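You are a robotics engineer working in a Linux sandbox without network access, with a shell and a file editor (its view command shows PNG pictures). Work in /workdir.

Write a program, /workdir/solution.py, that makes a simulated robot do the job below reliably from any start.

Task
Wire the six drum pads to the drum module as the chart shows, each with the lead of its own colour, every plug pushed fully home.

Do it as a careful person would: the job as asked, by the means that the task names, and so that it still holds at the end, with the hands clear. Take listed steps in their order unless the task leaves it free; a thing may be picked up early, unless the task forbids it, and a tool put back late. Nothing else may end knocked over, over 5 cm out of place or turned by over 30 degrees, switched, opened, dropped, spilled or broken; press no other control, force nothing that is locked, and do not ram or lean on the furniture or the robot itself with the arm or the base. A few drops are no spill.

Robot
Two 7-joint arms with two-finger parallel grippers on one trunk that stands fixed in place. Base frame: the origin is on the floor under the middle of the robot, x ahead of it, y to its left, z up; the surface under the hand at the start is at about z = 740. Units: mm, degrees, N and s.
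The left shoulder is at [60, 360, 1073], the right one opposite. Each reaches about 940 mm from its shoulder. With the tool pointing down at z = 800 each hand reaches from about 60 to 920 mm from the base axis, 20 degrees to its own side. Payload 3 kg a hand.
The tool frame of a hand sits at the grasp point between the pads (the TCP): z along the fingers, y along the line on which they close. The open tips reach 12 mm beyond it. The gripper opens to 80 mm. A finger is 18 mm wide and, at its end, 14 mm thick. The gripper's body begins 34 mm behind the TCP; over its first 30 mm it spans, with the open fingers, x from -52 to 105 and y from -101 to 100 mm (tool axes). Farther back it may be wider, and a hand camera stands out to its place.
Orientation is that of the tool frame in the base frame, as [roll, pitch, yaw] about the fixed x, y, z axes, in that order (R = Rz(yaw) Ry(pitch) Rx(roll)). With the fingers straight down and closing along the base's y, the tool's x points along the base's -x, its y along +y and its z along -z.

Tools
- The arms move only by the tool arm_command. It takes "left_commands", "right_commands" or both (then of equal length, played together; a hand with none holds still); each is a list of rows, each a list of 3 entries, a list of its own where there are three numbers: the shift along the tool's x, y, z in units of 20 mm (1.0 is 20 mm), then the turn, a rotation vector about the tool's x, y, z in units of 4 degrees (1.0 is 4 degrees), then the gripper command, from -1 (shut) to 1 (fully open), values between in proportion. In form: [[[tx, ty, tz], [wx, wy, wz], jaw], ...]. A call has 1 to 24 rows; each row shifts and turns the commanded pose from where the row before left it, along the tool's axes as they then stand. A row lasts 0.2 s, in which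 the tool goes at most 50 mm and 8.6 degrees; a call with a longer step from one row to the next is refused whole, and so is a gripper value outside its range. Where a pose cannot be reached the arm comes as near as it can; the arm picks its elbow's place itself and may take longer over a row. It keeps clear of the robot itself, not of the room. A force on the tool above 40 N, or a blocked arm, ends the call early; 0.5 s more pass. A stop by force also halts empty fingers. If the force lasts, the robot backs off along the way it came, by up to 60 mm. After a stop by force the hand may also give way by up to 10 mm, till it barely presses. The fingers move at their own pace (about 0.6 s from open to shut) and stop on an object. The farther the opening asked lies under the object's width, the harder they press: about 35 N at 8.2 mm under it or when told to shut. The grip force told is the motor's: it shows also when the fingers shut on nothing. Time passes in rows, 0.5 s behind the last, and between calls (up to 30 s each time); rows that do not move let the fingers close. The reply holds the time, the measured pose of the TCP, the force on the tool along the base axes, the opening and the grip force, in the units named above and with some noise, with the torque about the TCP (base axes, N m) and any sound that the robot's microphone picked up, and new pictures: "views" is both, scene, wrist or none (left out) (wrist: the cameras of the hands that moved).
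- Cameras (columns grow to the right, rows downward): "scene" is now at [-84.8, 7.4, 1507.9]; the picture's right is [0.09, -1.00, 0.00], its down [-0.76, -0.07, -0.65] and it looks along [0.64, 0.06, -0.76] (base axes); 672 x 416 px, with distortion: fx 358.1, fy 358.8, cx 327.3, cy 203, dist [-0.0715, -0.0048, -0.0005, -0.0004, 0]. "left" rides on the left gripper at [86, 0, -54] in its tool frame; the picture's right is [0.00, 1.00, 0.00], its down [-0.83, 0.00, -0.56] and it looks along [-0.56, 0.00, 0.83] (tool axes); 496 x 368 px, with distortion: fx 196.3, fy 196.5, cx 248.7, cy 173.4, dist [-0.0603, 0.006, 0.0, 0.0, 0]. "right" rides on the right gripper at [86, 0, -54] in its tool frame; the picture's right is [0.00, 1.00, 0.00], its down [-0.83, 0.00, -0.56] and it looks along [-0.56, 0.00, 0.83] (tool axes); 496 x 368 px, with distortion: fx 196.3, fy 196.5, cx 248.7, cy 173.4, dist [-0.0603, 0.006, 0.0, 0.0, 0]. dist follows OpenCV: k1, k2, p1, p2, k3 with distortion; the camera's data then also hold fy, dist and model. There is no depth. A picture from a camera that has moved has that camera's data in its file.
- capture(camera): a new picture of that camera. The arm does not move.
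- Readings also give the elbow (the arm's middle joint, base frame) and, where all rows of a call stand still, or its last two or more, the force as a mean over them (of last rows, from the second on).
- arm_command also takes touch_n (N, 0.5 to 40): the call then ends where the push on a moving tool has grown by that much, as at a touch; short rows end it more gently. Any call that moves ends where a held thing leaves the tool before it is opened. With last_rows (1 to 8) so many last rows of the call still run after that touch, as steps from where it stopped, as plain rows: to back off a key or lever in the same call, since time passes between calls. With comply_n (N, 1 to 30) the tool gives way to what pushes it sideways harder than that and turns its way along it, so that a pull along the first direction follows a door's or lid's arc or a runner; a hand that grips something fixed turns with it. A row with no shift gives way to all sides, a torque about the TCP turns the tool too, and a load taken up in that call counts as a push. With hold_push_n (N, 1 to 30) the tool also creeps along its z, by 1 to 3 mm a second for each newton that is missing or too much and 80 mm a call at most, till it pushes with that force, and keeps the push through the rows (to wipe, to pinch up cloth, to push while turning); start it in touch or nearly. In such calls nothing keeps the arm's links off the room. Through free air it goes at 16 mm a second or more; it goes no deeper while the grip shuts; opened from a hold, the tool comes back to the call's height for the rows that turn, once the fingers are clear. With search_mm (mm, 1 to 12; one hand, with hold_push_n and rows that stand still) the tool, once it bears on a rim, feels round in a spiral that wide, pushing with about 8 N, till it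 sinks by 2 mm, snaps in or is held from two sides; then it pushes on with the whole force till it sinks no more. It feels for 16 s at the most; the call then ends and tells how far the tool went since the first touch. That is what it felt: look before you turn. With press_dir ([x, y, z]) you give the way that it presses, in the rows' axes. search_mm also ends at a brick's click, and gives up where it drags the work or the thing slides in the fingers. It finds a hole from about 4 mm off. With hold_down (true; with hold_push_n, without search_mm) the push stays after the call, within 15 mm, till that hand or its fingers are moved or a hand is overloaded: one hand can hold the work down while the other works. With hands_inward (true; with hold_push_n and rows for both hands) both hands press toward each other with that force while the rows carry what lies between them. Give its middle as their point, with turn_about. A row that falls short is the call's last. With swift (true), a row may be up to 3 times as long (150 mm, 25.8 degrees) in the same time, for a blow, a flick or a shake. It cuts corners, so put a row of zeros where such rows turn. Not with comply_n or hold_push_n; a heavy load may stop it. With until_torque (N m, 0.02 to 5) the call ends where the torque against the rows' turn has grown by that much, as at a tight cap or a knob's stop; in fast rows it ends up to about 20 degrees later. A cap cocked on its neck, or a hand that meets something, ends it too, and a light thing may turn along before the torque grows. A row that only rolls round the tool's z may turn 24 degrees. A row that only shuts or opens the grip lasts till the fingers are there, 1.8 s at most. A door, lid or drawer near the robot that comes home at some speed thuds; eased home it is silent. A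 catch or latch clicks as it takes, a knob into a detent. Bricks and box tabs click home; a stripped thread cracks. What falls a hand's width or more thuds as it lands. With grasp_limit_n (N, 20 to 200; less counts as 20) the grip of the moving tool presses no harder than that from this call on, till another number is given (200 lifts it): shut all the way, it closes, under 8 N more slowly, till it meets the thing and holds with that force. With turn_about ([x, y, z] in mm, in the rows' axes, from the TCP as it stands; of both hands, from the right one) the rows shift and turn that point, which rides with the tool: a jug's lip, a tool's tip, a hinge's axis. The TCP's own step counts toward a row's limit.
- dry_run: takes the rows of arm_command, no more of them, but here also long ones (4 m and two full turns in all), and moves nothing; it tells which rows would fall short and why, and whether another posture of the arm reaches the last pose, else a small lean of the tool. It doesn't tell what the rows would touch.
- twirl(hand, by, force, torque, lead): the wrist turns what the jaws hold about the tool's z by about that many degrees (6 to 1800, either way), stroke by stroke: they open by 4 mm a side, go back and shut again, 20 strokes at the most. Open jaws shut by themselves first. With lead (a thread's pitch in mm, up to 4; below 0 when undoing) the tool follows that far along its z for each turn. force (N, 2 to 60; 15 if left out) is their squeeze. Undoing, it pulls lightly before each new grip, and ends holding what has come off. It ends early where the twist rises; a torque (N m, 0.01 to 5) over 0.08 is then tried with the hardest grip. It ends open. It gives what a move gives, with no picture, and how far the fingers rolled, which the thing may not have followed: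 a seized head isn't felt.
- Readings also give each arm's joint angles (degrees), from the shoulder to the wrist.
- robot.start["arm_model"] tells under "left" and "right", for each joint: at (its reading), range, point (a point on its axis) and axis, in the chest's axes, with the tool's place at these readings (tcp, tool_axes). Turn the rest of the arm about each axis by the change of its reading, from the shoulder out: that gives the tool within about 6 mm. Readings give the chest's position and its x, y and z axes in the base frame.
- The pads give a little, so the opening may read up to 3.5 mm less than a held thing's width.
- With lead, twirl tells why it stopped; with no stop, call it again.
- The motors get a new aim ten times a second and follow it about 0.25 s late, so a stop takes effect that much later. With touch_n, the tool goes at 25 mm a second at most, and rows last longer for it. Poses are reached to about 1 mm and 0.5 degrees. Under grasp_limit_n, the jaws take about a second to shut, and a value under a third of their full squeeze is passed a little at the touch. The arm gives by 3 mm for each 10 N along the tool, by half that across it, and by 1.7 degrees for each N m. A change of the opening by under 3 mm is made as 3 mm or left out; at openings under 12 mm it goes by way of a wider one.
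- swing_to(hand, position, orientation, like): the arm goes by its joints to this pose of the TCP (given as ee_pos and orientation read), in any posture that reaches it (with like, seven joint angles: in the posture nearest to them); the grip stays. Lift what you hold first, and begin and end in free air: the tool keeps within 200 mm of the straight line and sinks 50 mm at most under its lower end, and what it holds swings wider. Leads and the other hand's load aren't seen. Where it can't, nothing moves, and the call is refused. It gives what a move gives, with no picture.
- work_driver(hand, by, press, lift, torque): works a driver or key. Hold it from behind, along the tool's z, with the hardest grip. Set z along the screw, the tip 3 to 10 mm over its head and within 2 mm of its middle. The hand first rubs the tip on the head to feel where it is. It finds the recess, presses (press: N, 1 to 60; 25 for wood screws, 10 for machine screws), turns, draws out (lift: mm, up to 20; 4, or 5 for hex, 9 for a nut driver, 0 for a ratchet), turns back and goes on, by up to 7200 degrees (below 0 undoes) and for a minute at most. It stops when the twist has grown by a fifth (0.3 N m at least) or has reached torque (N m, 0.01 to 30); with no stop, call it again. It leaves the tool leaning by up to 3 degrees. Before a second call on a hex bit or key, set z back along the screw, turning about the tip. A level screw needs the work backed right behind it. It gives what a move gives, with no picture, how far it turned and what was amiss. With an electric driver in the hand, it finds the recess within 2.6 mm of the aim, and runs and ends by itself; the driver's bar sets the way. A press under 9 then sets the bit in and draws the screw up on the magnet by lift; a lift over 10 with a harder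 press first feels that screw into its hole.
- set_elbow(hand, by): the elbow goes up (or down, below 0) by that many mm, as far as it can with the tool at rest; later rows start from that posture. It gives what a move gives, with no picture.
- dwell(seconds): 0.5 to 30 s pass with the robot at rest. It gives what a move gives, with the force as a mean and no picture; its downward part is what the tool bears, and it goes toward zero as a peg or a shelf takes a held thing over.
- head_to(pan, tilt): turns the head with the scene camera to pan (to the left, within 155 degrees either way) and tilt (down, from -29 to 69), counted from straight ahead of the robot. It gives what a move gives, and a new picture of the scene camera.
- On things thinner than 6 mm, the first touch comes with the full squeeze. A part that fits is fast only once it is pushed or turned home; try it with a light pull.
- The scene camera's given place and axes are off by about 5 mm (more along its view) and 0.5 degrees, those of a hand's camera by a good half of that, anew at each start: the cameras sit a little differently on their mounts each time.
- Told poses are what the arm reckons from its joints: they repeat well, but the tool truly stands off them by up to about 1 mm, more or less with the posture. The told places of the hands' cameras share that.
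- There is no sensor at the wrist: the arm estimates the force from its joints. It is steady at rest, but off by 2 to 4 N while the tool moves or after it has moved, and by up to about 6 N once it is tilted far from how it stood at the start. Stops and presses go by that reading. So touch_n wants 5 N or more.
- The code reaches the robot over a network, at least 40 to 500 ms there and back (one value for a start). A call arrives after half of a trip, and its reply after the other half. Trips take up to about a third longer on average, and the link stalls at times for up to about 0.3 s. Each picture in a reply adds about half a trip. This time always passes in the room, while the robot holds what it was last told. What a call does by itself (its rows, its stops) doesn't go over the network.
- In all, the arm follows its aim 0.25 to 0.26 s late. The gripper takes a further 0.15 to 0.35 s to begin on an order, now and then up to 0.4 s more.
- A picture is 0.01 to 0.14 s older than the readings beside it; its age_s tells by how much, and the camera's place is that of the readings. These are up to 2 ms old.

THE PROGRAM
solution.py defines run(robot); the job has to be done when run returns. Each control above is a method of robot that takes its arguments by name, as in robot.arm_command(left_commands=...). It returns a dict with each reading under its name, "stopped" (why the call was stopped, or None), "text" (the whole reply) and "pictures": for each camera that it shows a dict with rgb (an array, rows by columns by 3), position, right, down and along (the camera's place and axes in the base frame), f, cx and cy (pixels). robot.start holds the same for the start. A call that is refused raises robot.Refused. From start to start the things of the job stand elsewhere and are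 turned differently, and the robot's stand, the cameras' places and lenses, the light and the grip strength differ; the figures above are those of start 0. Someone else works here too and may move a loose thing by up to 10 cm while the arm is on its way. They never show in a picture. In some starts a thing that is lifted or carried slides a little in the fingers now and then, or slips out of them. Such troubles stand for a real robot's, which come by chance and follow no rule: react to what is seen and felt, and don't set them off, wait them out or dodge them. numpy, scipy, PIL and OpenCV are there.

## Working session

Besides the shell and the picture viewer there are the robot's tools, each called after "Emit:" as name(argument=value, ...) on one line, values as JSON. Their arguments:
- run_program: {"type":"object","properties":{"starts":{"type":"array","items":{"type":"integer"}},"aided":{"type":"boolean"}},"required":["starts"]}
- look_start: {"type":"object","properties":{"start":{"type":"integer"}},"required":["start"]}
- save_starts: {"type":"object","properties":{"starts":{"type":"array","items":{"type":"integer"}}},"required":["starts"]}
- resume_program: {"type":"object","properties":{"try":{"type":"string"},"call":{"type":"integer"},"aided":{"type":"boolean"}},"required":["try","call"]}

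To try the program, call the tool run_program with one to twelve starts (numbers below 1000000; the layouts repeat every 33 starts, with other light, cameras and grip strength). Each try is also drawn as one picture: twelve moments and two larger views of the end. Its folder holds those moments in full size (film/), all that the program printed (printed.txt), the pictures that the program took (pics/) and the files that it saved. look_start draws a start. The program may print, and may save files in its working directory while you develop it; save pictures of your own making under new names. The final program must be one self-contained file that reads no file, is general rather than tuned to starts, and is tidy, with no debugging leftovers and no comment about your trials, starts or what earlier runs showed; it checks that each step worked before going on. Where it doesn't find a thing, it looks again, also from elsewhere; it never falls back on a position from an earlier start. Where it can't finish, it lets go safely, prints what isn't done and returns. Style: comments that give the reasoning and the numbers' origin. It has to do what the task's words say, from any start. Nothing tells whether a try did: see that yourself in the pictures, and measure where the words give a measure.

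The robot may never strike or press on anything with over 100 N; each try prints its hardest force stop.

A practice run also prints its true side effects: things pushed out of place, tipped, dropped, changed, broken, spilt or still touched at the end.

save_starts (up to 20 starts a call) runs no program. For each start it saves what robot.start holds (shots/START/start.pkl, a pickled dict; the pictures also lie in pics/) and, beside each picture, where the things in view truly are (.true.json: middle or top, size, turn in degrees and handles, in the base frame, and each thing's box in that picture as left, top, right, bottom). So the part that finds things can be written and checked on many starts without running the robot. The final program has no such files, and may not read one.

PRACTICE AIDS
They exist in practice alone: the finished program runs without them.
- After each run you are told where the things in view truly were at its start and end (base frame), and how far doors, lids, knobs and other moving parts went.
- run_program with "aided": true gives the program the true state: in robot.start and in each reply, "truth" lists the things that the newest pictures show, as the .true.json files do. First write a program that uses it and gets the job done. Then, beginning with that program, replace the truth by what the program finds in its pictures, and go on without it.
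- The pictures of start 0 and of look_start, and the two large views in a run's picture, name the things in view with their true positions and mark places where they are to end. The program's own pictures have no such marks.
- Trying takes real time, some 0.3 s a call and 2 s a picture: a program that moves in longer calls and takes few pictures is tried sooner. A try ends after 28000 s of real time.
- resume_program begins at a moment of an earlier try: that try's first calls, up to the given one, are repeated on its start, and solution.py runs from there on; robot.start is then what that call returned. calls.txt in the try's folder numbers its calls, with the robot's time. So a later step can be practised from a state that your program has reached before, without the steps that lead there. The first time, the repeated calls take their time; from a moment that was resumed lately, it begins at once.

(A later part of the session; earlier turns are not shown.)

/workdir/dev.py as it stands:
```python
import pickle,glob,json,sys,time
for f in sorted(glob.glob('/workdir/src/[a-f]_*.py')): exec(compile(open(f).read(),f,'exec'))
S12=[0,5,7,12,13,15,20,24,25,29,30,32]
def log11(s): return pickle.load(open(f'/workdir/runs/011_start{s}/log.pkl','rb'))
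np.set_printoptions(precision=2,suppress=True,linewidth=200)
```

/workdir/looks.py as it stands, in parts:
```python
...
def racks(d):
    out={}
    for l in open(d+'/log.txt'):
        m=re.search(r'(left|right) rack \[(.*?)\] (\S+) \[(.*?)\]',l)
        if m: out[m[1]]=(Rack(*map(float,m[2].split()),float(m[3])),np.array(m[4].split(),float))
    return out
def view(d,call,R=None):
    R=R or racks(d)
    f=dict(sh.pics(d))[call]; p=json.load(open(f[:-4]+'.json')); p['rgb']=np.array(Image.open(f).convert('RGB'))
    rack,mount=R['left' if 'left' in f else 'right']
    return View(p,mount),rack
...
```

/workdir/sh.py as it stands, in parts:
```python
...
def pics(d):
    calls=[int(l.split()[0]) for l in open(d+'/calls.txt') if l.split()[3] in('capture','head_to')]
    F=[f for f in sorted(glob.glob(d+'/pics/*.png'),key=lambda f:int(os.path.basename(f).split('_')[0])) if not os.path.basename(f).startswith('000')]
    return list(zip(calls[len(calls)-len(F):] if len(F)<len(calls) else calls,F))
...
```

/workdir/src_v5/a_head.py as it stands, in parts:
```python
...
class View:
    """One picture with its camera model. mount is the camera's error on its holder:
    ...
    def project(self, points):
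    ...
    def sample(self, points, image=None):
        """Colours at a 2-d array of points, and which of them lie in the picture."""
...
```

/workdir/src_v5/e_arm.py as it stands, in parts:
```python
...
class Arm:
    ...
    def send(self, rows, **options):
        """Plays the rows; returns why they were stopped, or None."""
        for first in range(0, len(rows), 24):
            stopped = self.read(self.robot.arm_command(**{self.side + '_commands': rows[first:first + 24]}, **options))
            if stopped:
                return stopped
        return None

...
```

View /workdir/v/a.png

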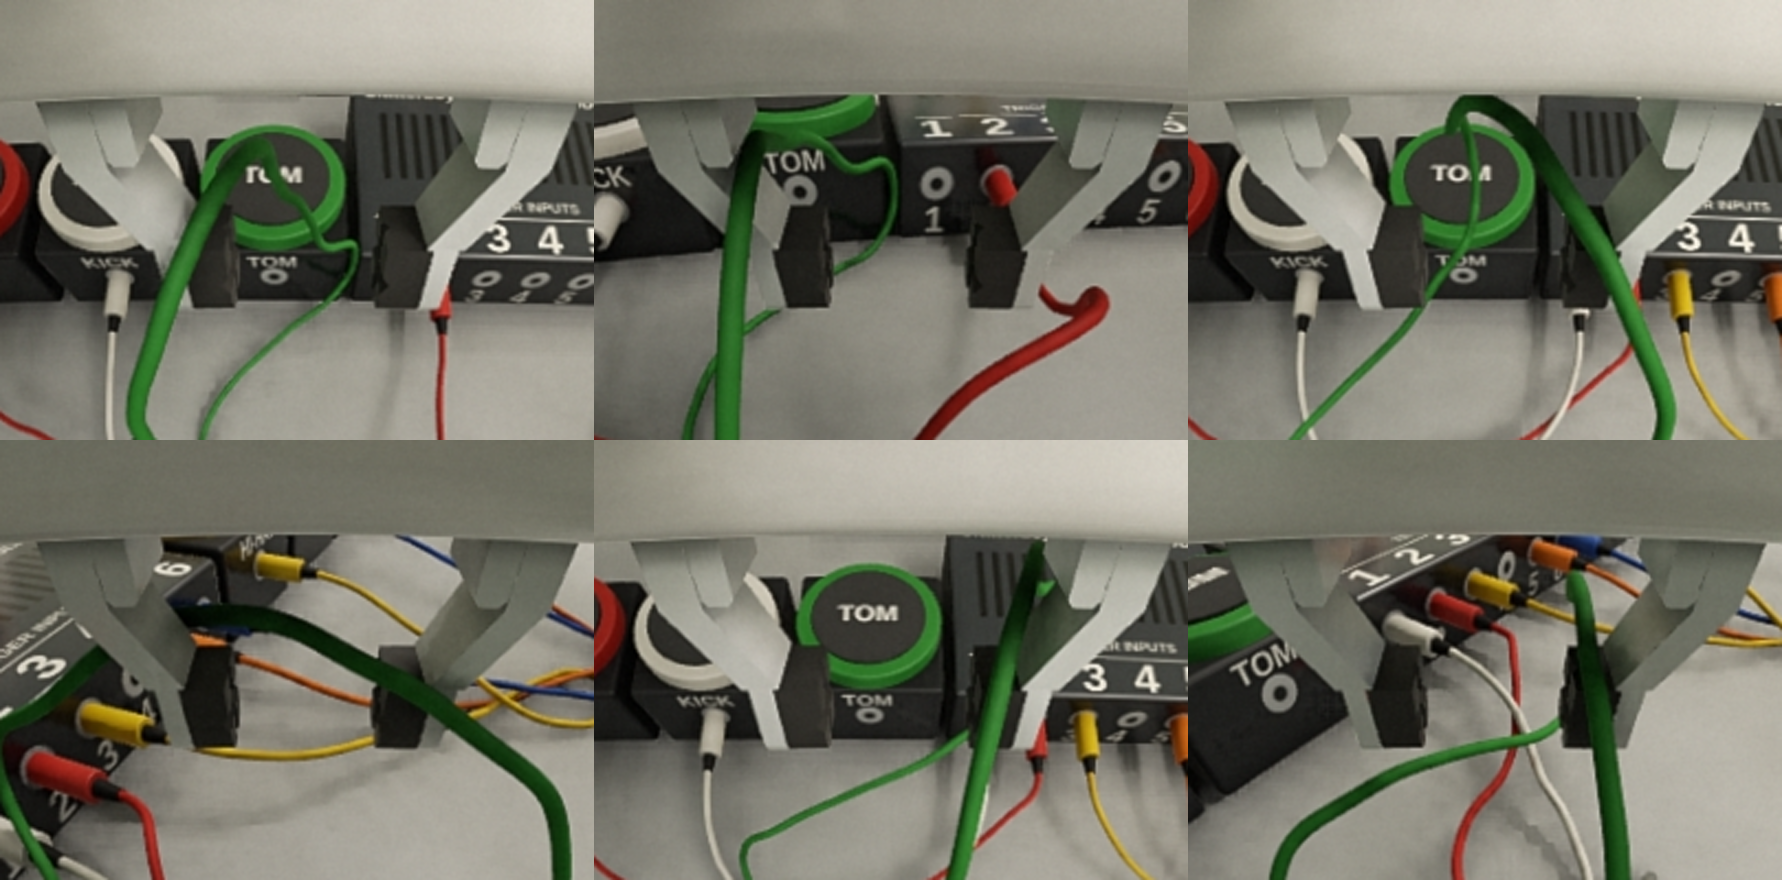

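```bash
cd /workdir && cat > shd.py <<'EOF'
# for each pluck: the survey before and the survey after
import sys,glob,sh,cv2,numpy as np
ims=[]
for d in sorted(sum((glob.glob('runs/'+a) for a in sys.argv[2:]),[])):
    P=dict(sh.pics(d)); L=[l.split() for l in open(d+'/log.txt')]
    T=[int(w[1][1:]) for w in L if w[2:3]==['turn']]
    want=[]
    for w in L:
        if w[2:3]==['DRAG']:
            c=int(w[1][1:]); want+=[(max(t for t in T if t<=c),1)]+[(t,0) for t in T if t>c][:1]
    for c in sorted(set(c for c,_ in want)):
        im=cv2.resize(cv2.imread(P[c])[::-1,::-1][48:],None,fx=float(sys.argv[1]),fy=float(sys.argv[1]),interpolation=cv2.INTER_AREA)
        cv2.putText(im,d.split('start')[-1]+':'+str(c)+('*' if (c,1) in want else ''),(5,20),0,0.6,(0,0,255),2); ims.append(im)
k=min(int(3.9/float(sys.argv[1])),len(ims))
while len(ims)%k: ims.append(ims[0]*0)
cv2.imwrite('v/a.png', np.vstack([np.hstack(ims[i:i+k]) for i in range(0,len(ims),k)])); print(len(ims))
EOF
python shd.py 0.75 022_start55 022_start31 022_start56
```

```text
30
```

View /workdir/v/a.png

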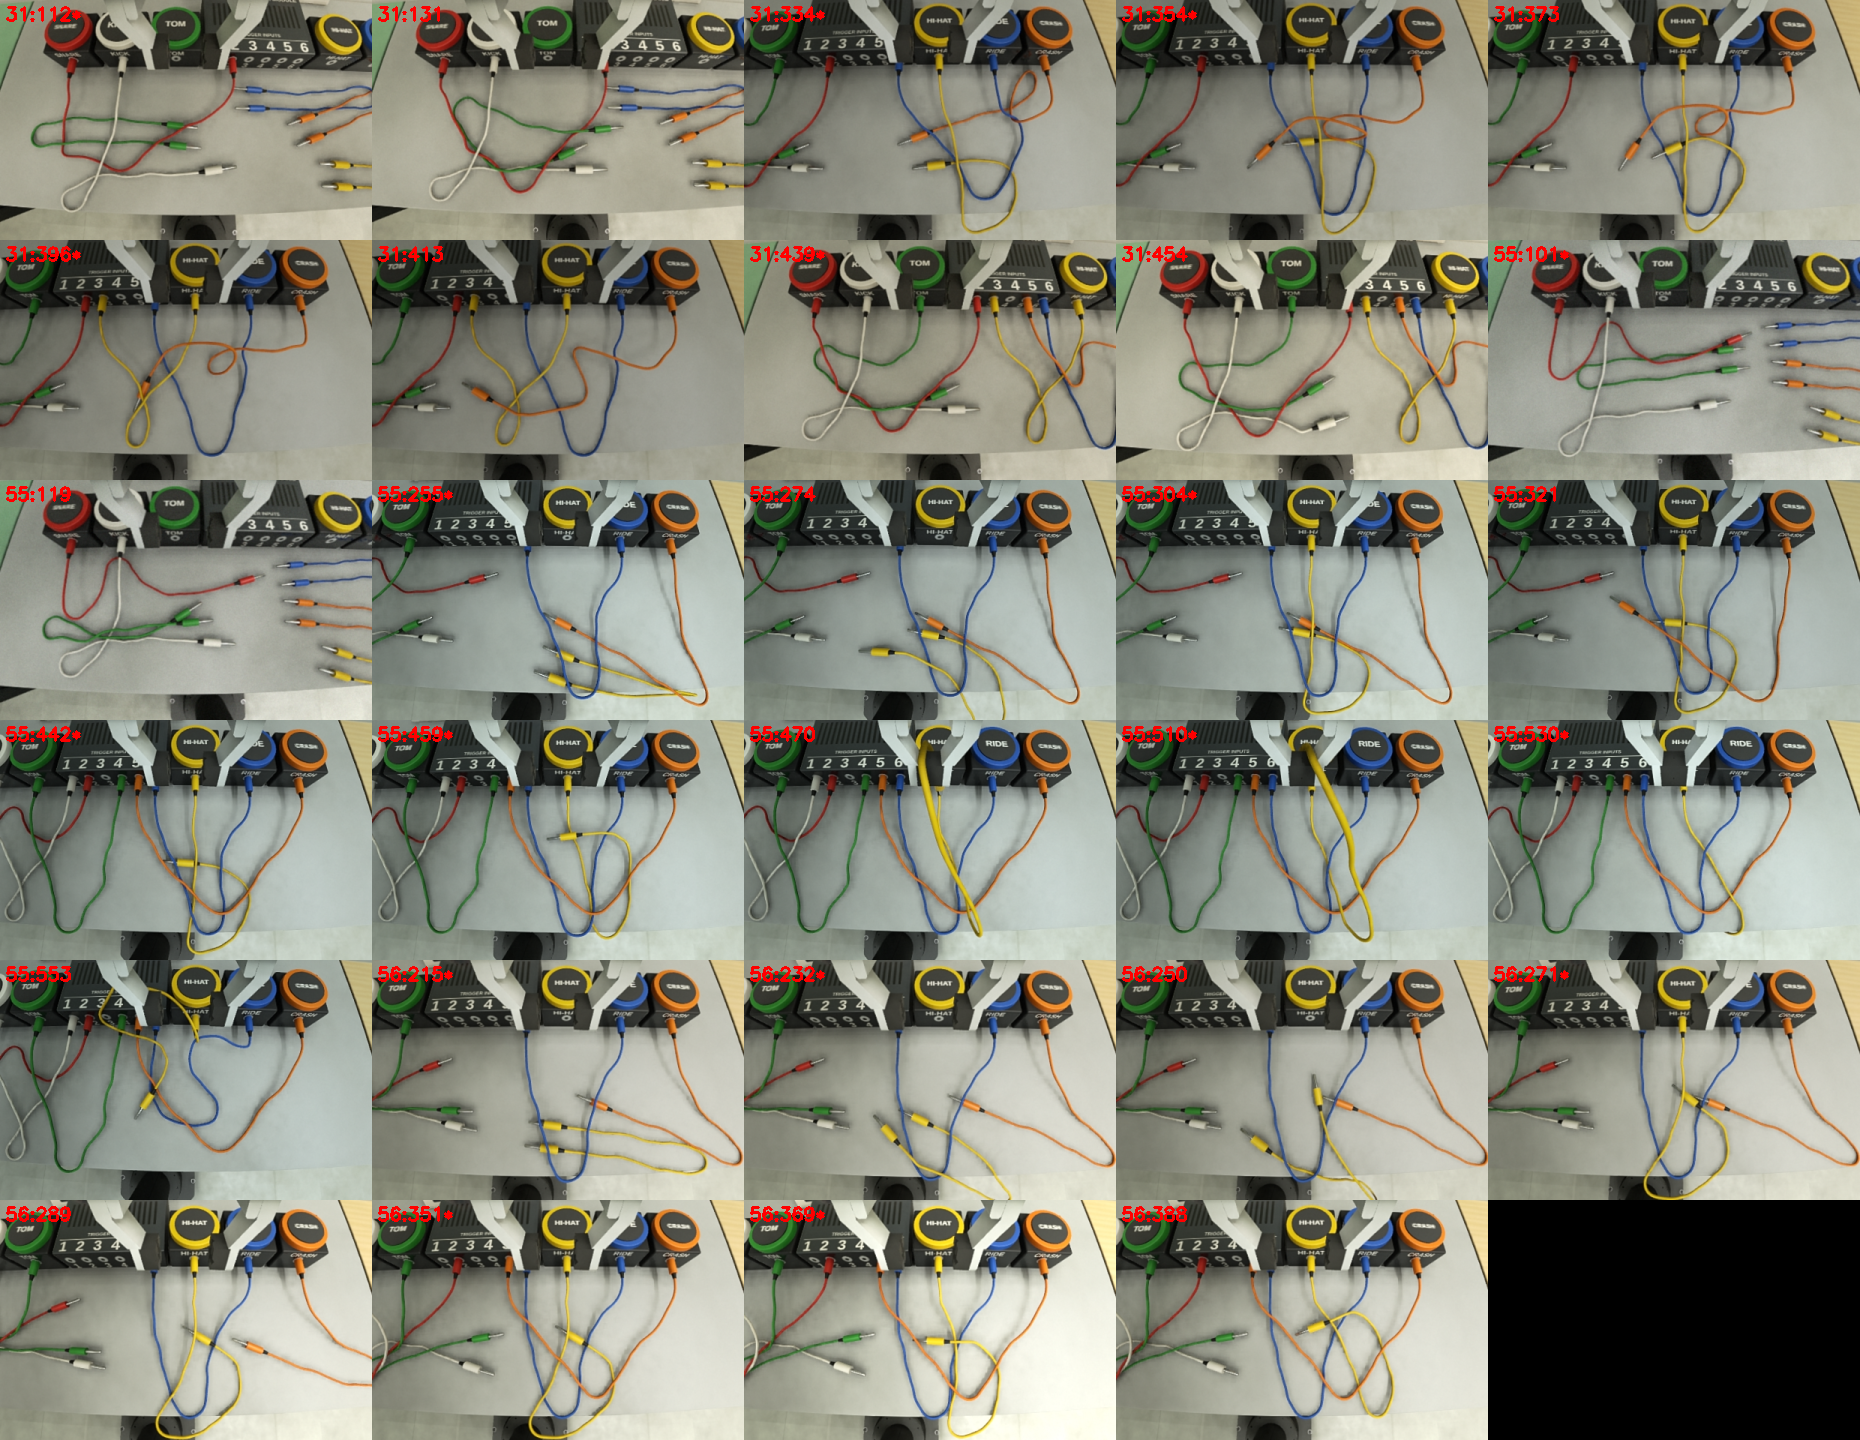

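```bash
cd /workdir && f(){ awk -v a=$2 -v b=$3 '$1>=a && $1<=b' runs/022_start$1/calls.log | sed -E 's/\[[^][]*,[^][]*,[^][]*,[^][]*,[^][]*,[^][]*,[^][]*\]//; s/arm_command//' | cut -c1-165; echo; }; grep -B4 -A3 STOPPED runs/022_start68/log.txt | cut -c1-130; f 68 36 39; grep -n "limit" runs/022_start31/calls.log runs/022_start33/calls.log | cut -c1-60; cat looks.py | head -30; cat runs/022_start33/pics/$(ls runs/022_start33/pics | grep left.json | sed -n 10p) | tr -d ' \n' | cut -c1-500
```

```text
   52 c26 touch True early -0.9 [-1.4  0.9  1.6]
   54 c28 gap 30.8
   65 c35 ready [ 0.2 -0.3  0. ] [21.5, 20.8, -19.6, 143.1, 21.7, 18.3, 72.3] 
   68 c36 fed [ 7.8  0.7 -0.2] [-1.6 -0.5 -0.2]
   70 c38 STOPPED stopped in row 1 (left hand): the force on the tool passed its limit at 40 N (the readings are from after the st
   76 c42 socket 390.0 out 21.1 side -2.7 heading 4.3 score 0.89
   82 c46 regrip 13.2 [-1.2  0.8  1.4]
   86 c48   push 0.0 [28.9  0.5 40.3] [-17.6  -3.3   3.4] 13.2  
36  {'touch_n': 12} left 14 [534.1, 375.7, 793.1] [180.0, 0.1, -90.0] [-1.6, -0.5, -0.2] 30.8  68.5 stopped in row 13 (left hand): the force on the tool changed by a
37  {} left 1 [533.8, 375.7, 793.3] [179.8, 0.1, -90.0] [-1.0, -0.8, -1.4] 30.8  69.4 None None
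38  {} left 1 [532.4, 376.0, 793.4] [179.9, 0.1, -90.0] [-2.4, 0.1, 1.0] 34.8  70.5 stopped in row 1 (left hand): the force on the tool passed its limit at 40 N (the
39  {} left 5 [532.3, 375.3, 825.9] [179.5, 0.1, -90.0] [-1.3, -1.1, -0.2] 34.8  72.2 None None

runs/022_start31/calls.log:361:361 arm_command {'touch_n': 5
runs/022_start33/calls.log:137:137 arm_command {'touch_n': 5
# rebuilds the close looks / surveys of past runs
from dev import *
import re, sh
from PIL import Image
def say(*a): pass
def racks(d):
    out={}
    for l in open(d+'/log.txt'):
        m=re.search(r'(left|right) rack \[(.*?)\] (\S+) \[(.*?)\]',l)
        if m: out[m[1]]=(Rack(*map(float,m[2].split()),float(m[3])),np.array(m[4].split(),float))
    return out
def view(d,call,R=None):
    R=R or racks(d)
    f=dict(sh.pics(d))[call]; p=json.load(open(f[:-4]+'.json')); p['rgb']=np.array(Image.open(f).convert('RGB'))
    rack,mount=R['left' if 'left' in f else 'right']
    return View(p,mount),rack
def closes(d):
    colour=None
    for l in open(d+'/log.txt'):
        w=l.split()
        if len(w)>3 and w[2] in COLOURS: colour=w[2]
        if len(w)>3 and w[2]=='close':
            m=re.search(r'\[(.*?)\] (\S+)',l); yield int(w[1][1:]),colour,[float(x) for x in m[1].split()],float(m[2])
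{"position":[538.4,475.0,910.1],"right":[0.0067,1.0,0.0002],"down":[0.8294,-0.0056,0.5585],"along":[0.5585,-0.0036,-0.8295],"f":196.3,"cx":248.7,"cy":173.4,"fy":196.5,"dist":[-0.0603,0.006,0.0,0.0,0],"model":"radial","age_s":0.037}
```

```bash
cd /workdir && cat dev.py | head -12; cat > t16.py <<'EOF'
from looks import *
def gap_at(d,call,side):
    g=80
    for l in open(d+'/calls.log'):
        w=l.split()
        if int(w[0])>call: break
        if w[1]=='arm_command' and (' %s '%side) in l: g=float(re.findall(r'\] ([-\d.]+) \[',l)[-1])
    return g
CAM=np.array([[0,1,0],[-.8294,0,-.5586],[-.5586,0,.8294]]).T
def tool(v):
    A=v.told_axes@CAM.T
    return v.told_place-A@np.array([86,0,-54.]),A
if __name__=='__main__':
  ims=[]
  for d,c in (('runs/022_start33',149),('runs/022_start33',17),('runs/022_start55',470),('runs/022_start31',334)):
    v,rack=view(d,c); side='left' if 'left' in dict(sh.pics(d))[c] else 'right'; g=gap_at(d,c,side); P,A=tool(v)
    im=cv2.resize(v.rgb[...,::-1],None,fx=4,fy=4,interpolation=cv2.INTER_CUBIC)
    for s in(1,-1):
      for (x,y,z) in [(x,y,z) for x in(9,-9) for y in(0,8) for z in (12,-8)]+[(9,20,-20),(9,12,-8),(0,20,-20)]:
        u=v.project(P+A@np.array([x,s*(g/2+y),z])); cv2.circle(im,tuple(int(q) for q in (u+.5)*4),3,(0,0,255) if x>0 else (255,128,0),-1)
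    ims.append(im[::-1,::-1][160:760,500:1480])
  cv2.imwrite('v/a.png',np.vstack([np.hstack(ims[:2]),np.hstack(ims[2:])]))
EOF
python t16.py
```

```text
import pickle,glob,json,sys,time
for f in sorted(glob.glob('/workdir/src/[a-f]_*.py')): exec(compile(open(f).read(),f,'exec'))
S12=[0,5,7,12,13,15,20,24,25,29,30,32]
def log11(s): return pickle.load(open(f'/workdir/runs/011_start{s}/log.pkl','rb'))
np.set_printoptions(precision=2,suppress=True,linewidth=200)
```

View /workdir/v/a.png

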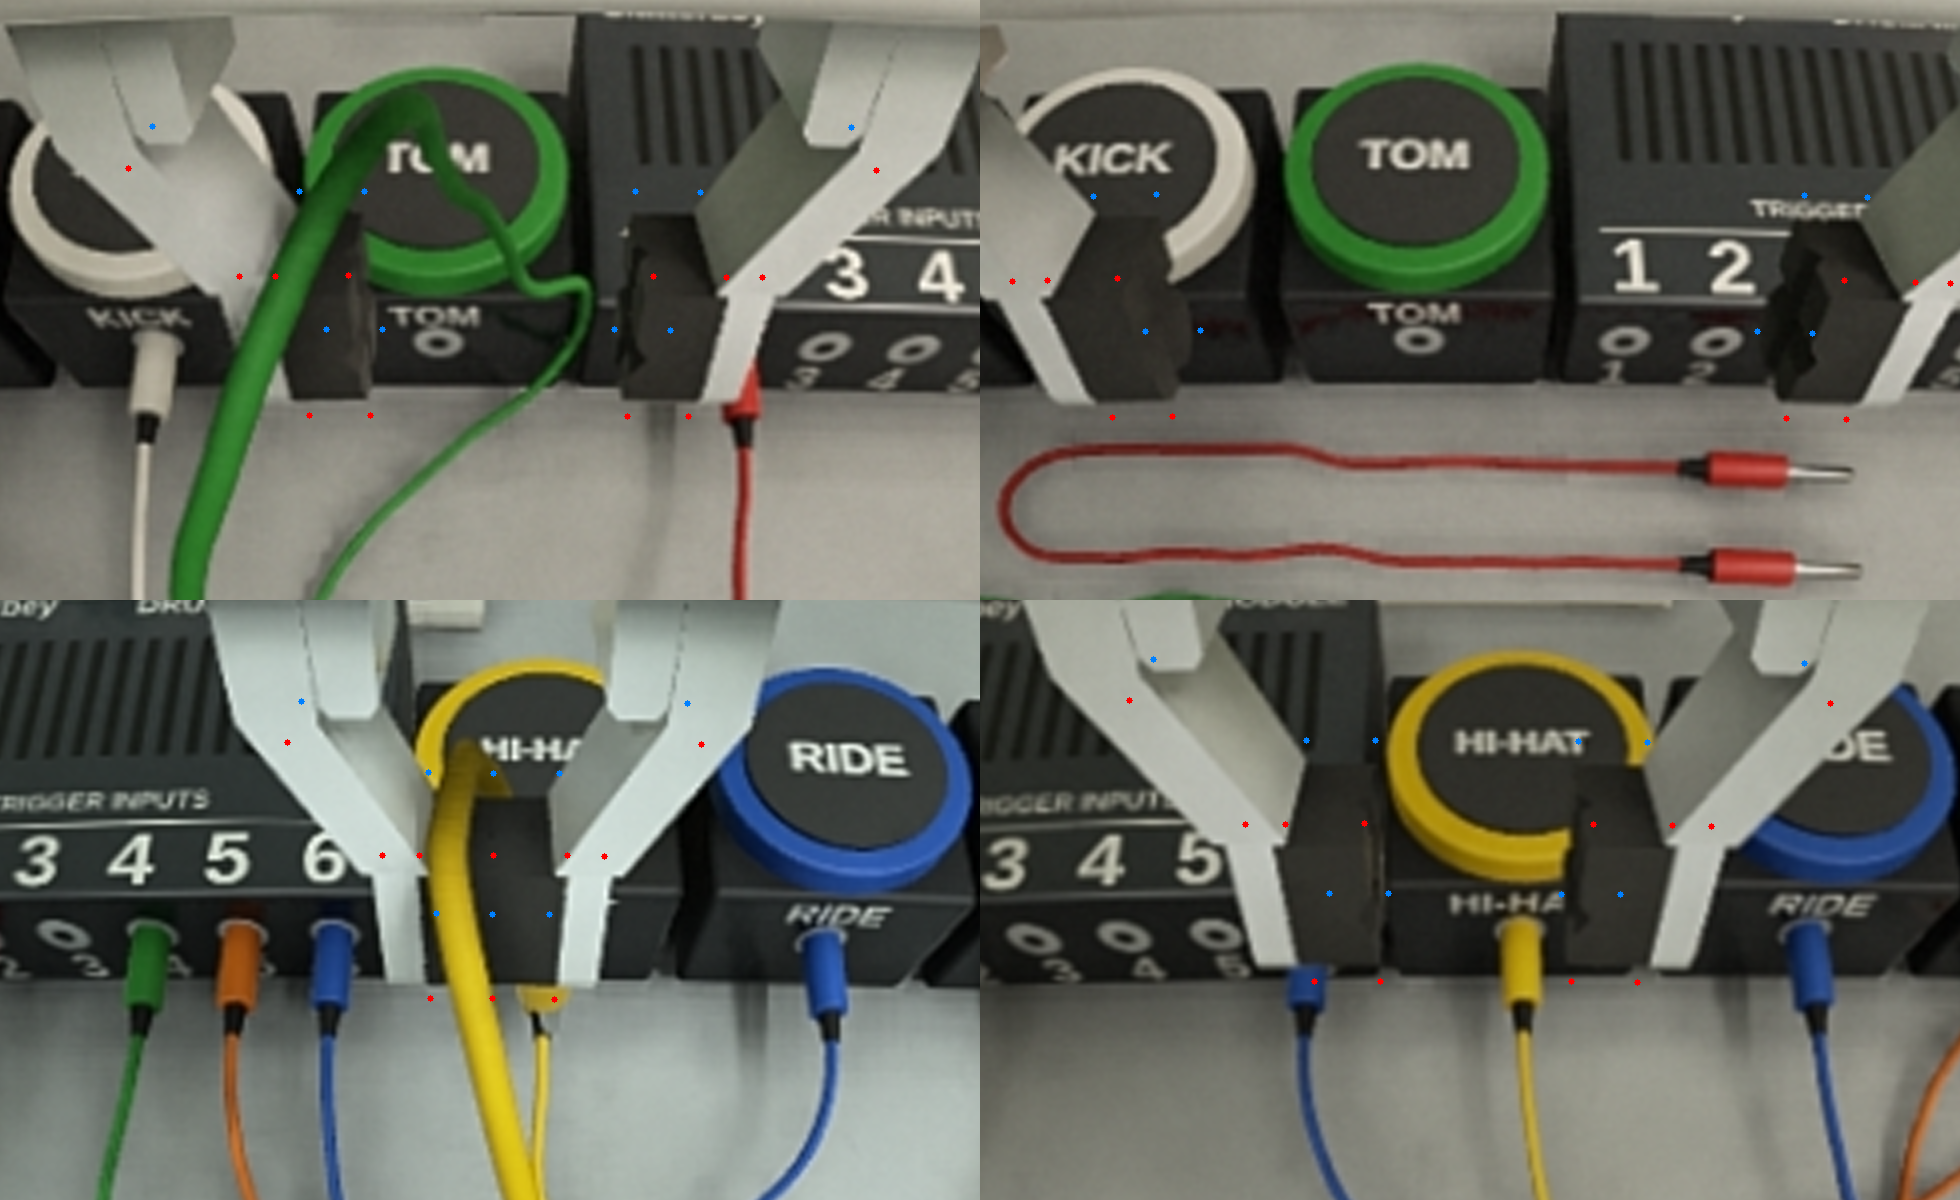

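```bash
cd /workdir && cat > t17.py <<'EOF'
from t16 import *
PAD=np.array([(x,y,z) for y in np.arange(2,6.1,1) for x,z in [(9,z) for z in range(-5,7)]+[(x,-5.5) for x in range(-4,9)]])
SLOPE=np.array([(x,11+0.75*k,-7.0-k) for k in range(14) for x in range(0,9,1)])
def score(v,P,A,g):
    out=[]
    for s in (1,-1):
        pad,slope=(v.sample((P+((pts+(0,g/2,0))*(1,s,1))@A.T)[None])[0][0] for pts in (PAD,SLOPE))
        white=np.percentile(slope,80,axis=0)
        pad,slope=pad/white,slope/white
        out.append((np.mean(np.ptp(pad,axis=1)>0.15),np.mean(np.ptp(slope,axis=1)>0.2),np.mean(pad.min(axis=1)>0.55)))
    return np.array(out)
res=[]
for d in sorted(glob.glob('runs/02[02]_*')):
    R=racks(d); PP=dict(sh.pics(d)); G={}; g={'left':80,'right':80}
    for l in open(d+'/calls.log'):
        w=l.split()
        if w[1]=='arm_command': g['left' if ' left ' in l else 'right']=float(re.findall(r'\] ([-\d.]+) \[',l)[-1])
        G[int(w[0])]=dict(g)
    ready={int(l.split()[1][1:]) for l in open(d+'/log.txt') if l.split()[2:3]==['ready']}
    for c,f in PP.items():
        if 'scene' in f or c in ready: continue
        side='left' if 'left' in f else 'right'
        p=json.load(open(f[:-4]+'.json')); p['rgb']=np.array(Image.open(f).convert('RGB')); v=View(p,R[side][1])
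        P,A=tool(v); s=score(v,P,A,G[c][side]); res.append((s.max(),d,c,f,s.max(0)))
res.sort(key=lambda r:-r[0]); print(len(res),[sum(r[0]>t for r in res) for t in (0.3,0.2,0.1,0.05,0.02,0)])
pickle.dump(res,open('hang.pkl','wb'))
from collections import Counter
print(Counter(r[1][5:] for r in res if r[0]>0.1)); print(Counter(r[1][5:] for r in res if 0.1>=r[0]>0.03))
EOF
python t17.py
```

```text
1407 [np.int64(89), np.int64(129), np.int64(153), np.int64(161), np.int64(166), np.int64(173)]
Counter({'022_start33': 42, '020_start22': 29, '022_start55': 24, '020_start35': 19, '020_start53': 15, '020_start21': 4, '020_start39': 4, '022_start68': 4, '022_start26': 3, '022_start56': 2, '020_start47': 2, '020_start44': 2, '020_start50': 1, '022_start27': 1, '020_start23': 1})
Counter({'020_start43': 2, '020_start23': 2, '020_start53': 1, '020_start50': 1, '022_start55': 1, '022_start86': 1, '022_start68': 1, '022_start80': 1, '022_start27': 1})
```

```bash
cd /workdir && cat > t18.py <<'EOF'
import pickle,cv2,numpy as np
res=pickle.load(open('hang.pkl','rb')); seen={}; ims=[]
for s,d,c,f,v in sorted(res,key=lambda r:(r[1],r[2])):
    if s<0.03: continue
    seen[d]=seen.get(d,0)+1
    if seen[d]>2: continue
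    im=cv2.imread(f)[::-1,::-1][40:170,130:365].copy()
    cv2.putText(im,'%s:%d %s'%(d[6:8]+d[14:],c,' '.join('%.0f'%(100*x) for x in v)),(2,125),0,0.5,(0,0,255),2); ims.append(im)
while len(ims)%7: ims.append(ims[0]*0)
cv2.imwrite('v/a.png', np.vstack([np.hstack(ims[i:i+7]) for i in range(0,len(ims),7)]))
EOF
python t18.py
```

```text
(no output)
```

View /workdir/v/a.png

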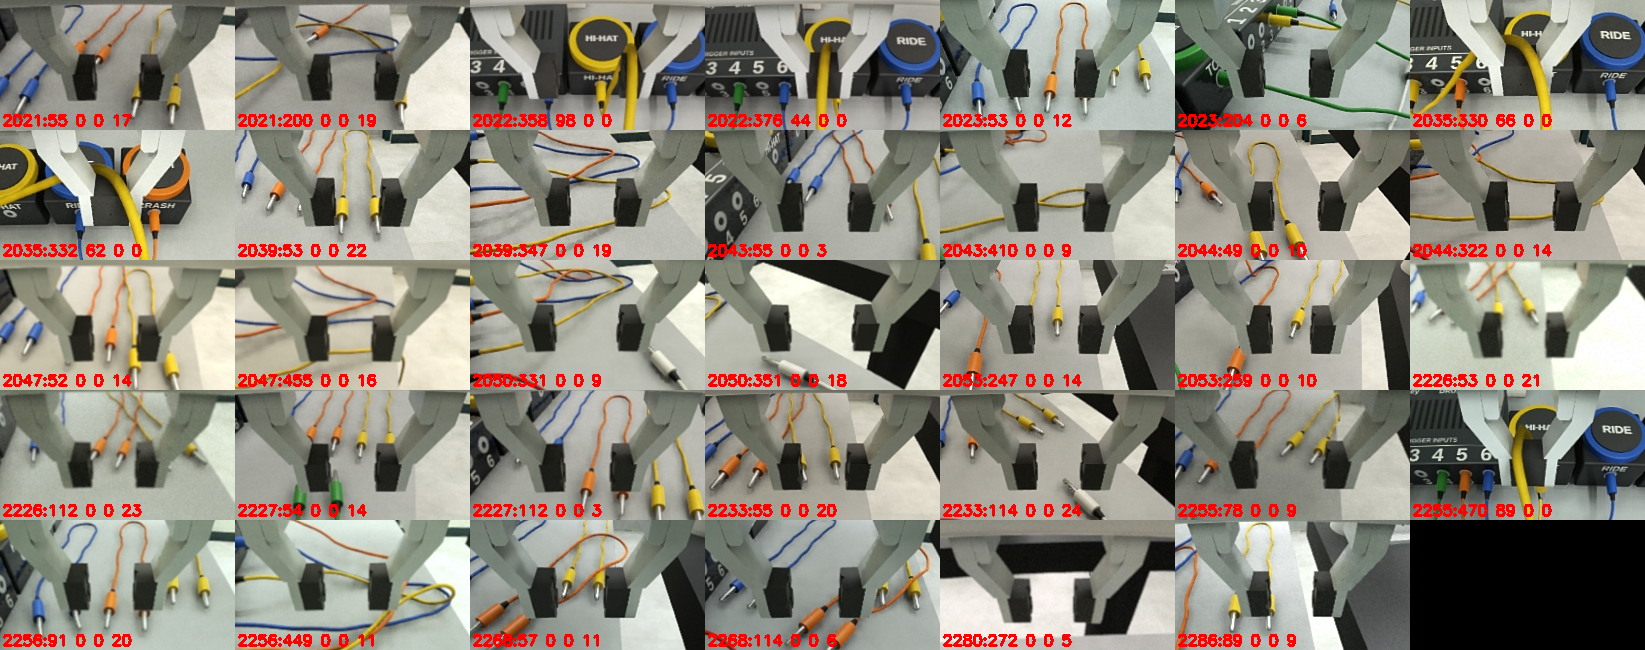

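```bash
cd /workdir && sed -i 's/np.mean(pad.min(axis=1)>0.55)/np.mean(pad[PAD[:,0]==9].min(axis=1)>0.65)/' t17.py && python t17.py && python - <<'EOF'
import pickle
res=pickle.load(open('/workdir/hang.pkl','rb'))
print('white',sorted([(round(r[4][2],2),r[1][5:],r[2]) for r in res if r[4][2]>0])[::-1][:8])
print([(r[2],[int(100*x) for x in r[4][:2]]) for r in sorted(res,key=lambda r:r[2]) if r[1].endswith('33') and (140<r[2]<165 or 455<r[2]<500)])
print([(r[1][5:],r[2],round(r[0],2)) for r in res if 0<r[0]<0.12])
EOF
```

```text
1407 [np.int64(89), np.int64(123), np.int64(125), np.int64(125), np.int64(125), np.int64(126)]
Counter({'022_start33': 39, '020_start22': 29, '022_start55': 24, '020_start35': 19, '020_start53': 14})
Counter()
white []
[(149, [26, 0]), (151, [0, 29]), (162, [0, 0]), (164, [0, 0]), (458, [60, 0]), (460, [34, 0]), (462, [75, 0]), (464, [78, 0]), (471, [28, 0]), (473, [26, 0]), (475, [26, 0]), (477, [25, 0]), (479, [26, 0]), (481, [24, 0]), (483, [30, 0]), (485, [29, 0]), (487, [30, 0]), (489, [31, 0]), (491, [31, 0]), (493, [29, 0]), (495, [31, 0]), (497, [28, 0]), (499, [31, 0])]
[('022_start33', 535, np.float64(0.11)), ('022_start33', 537, np.float64(0.01))]
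```

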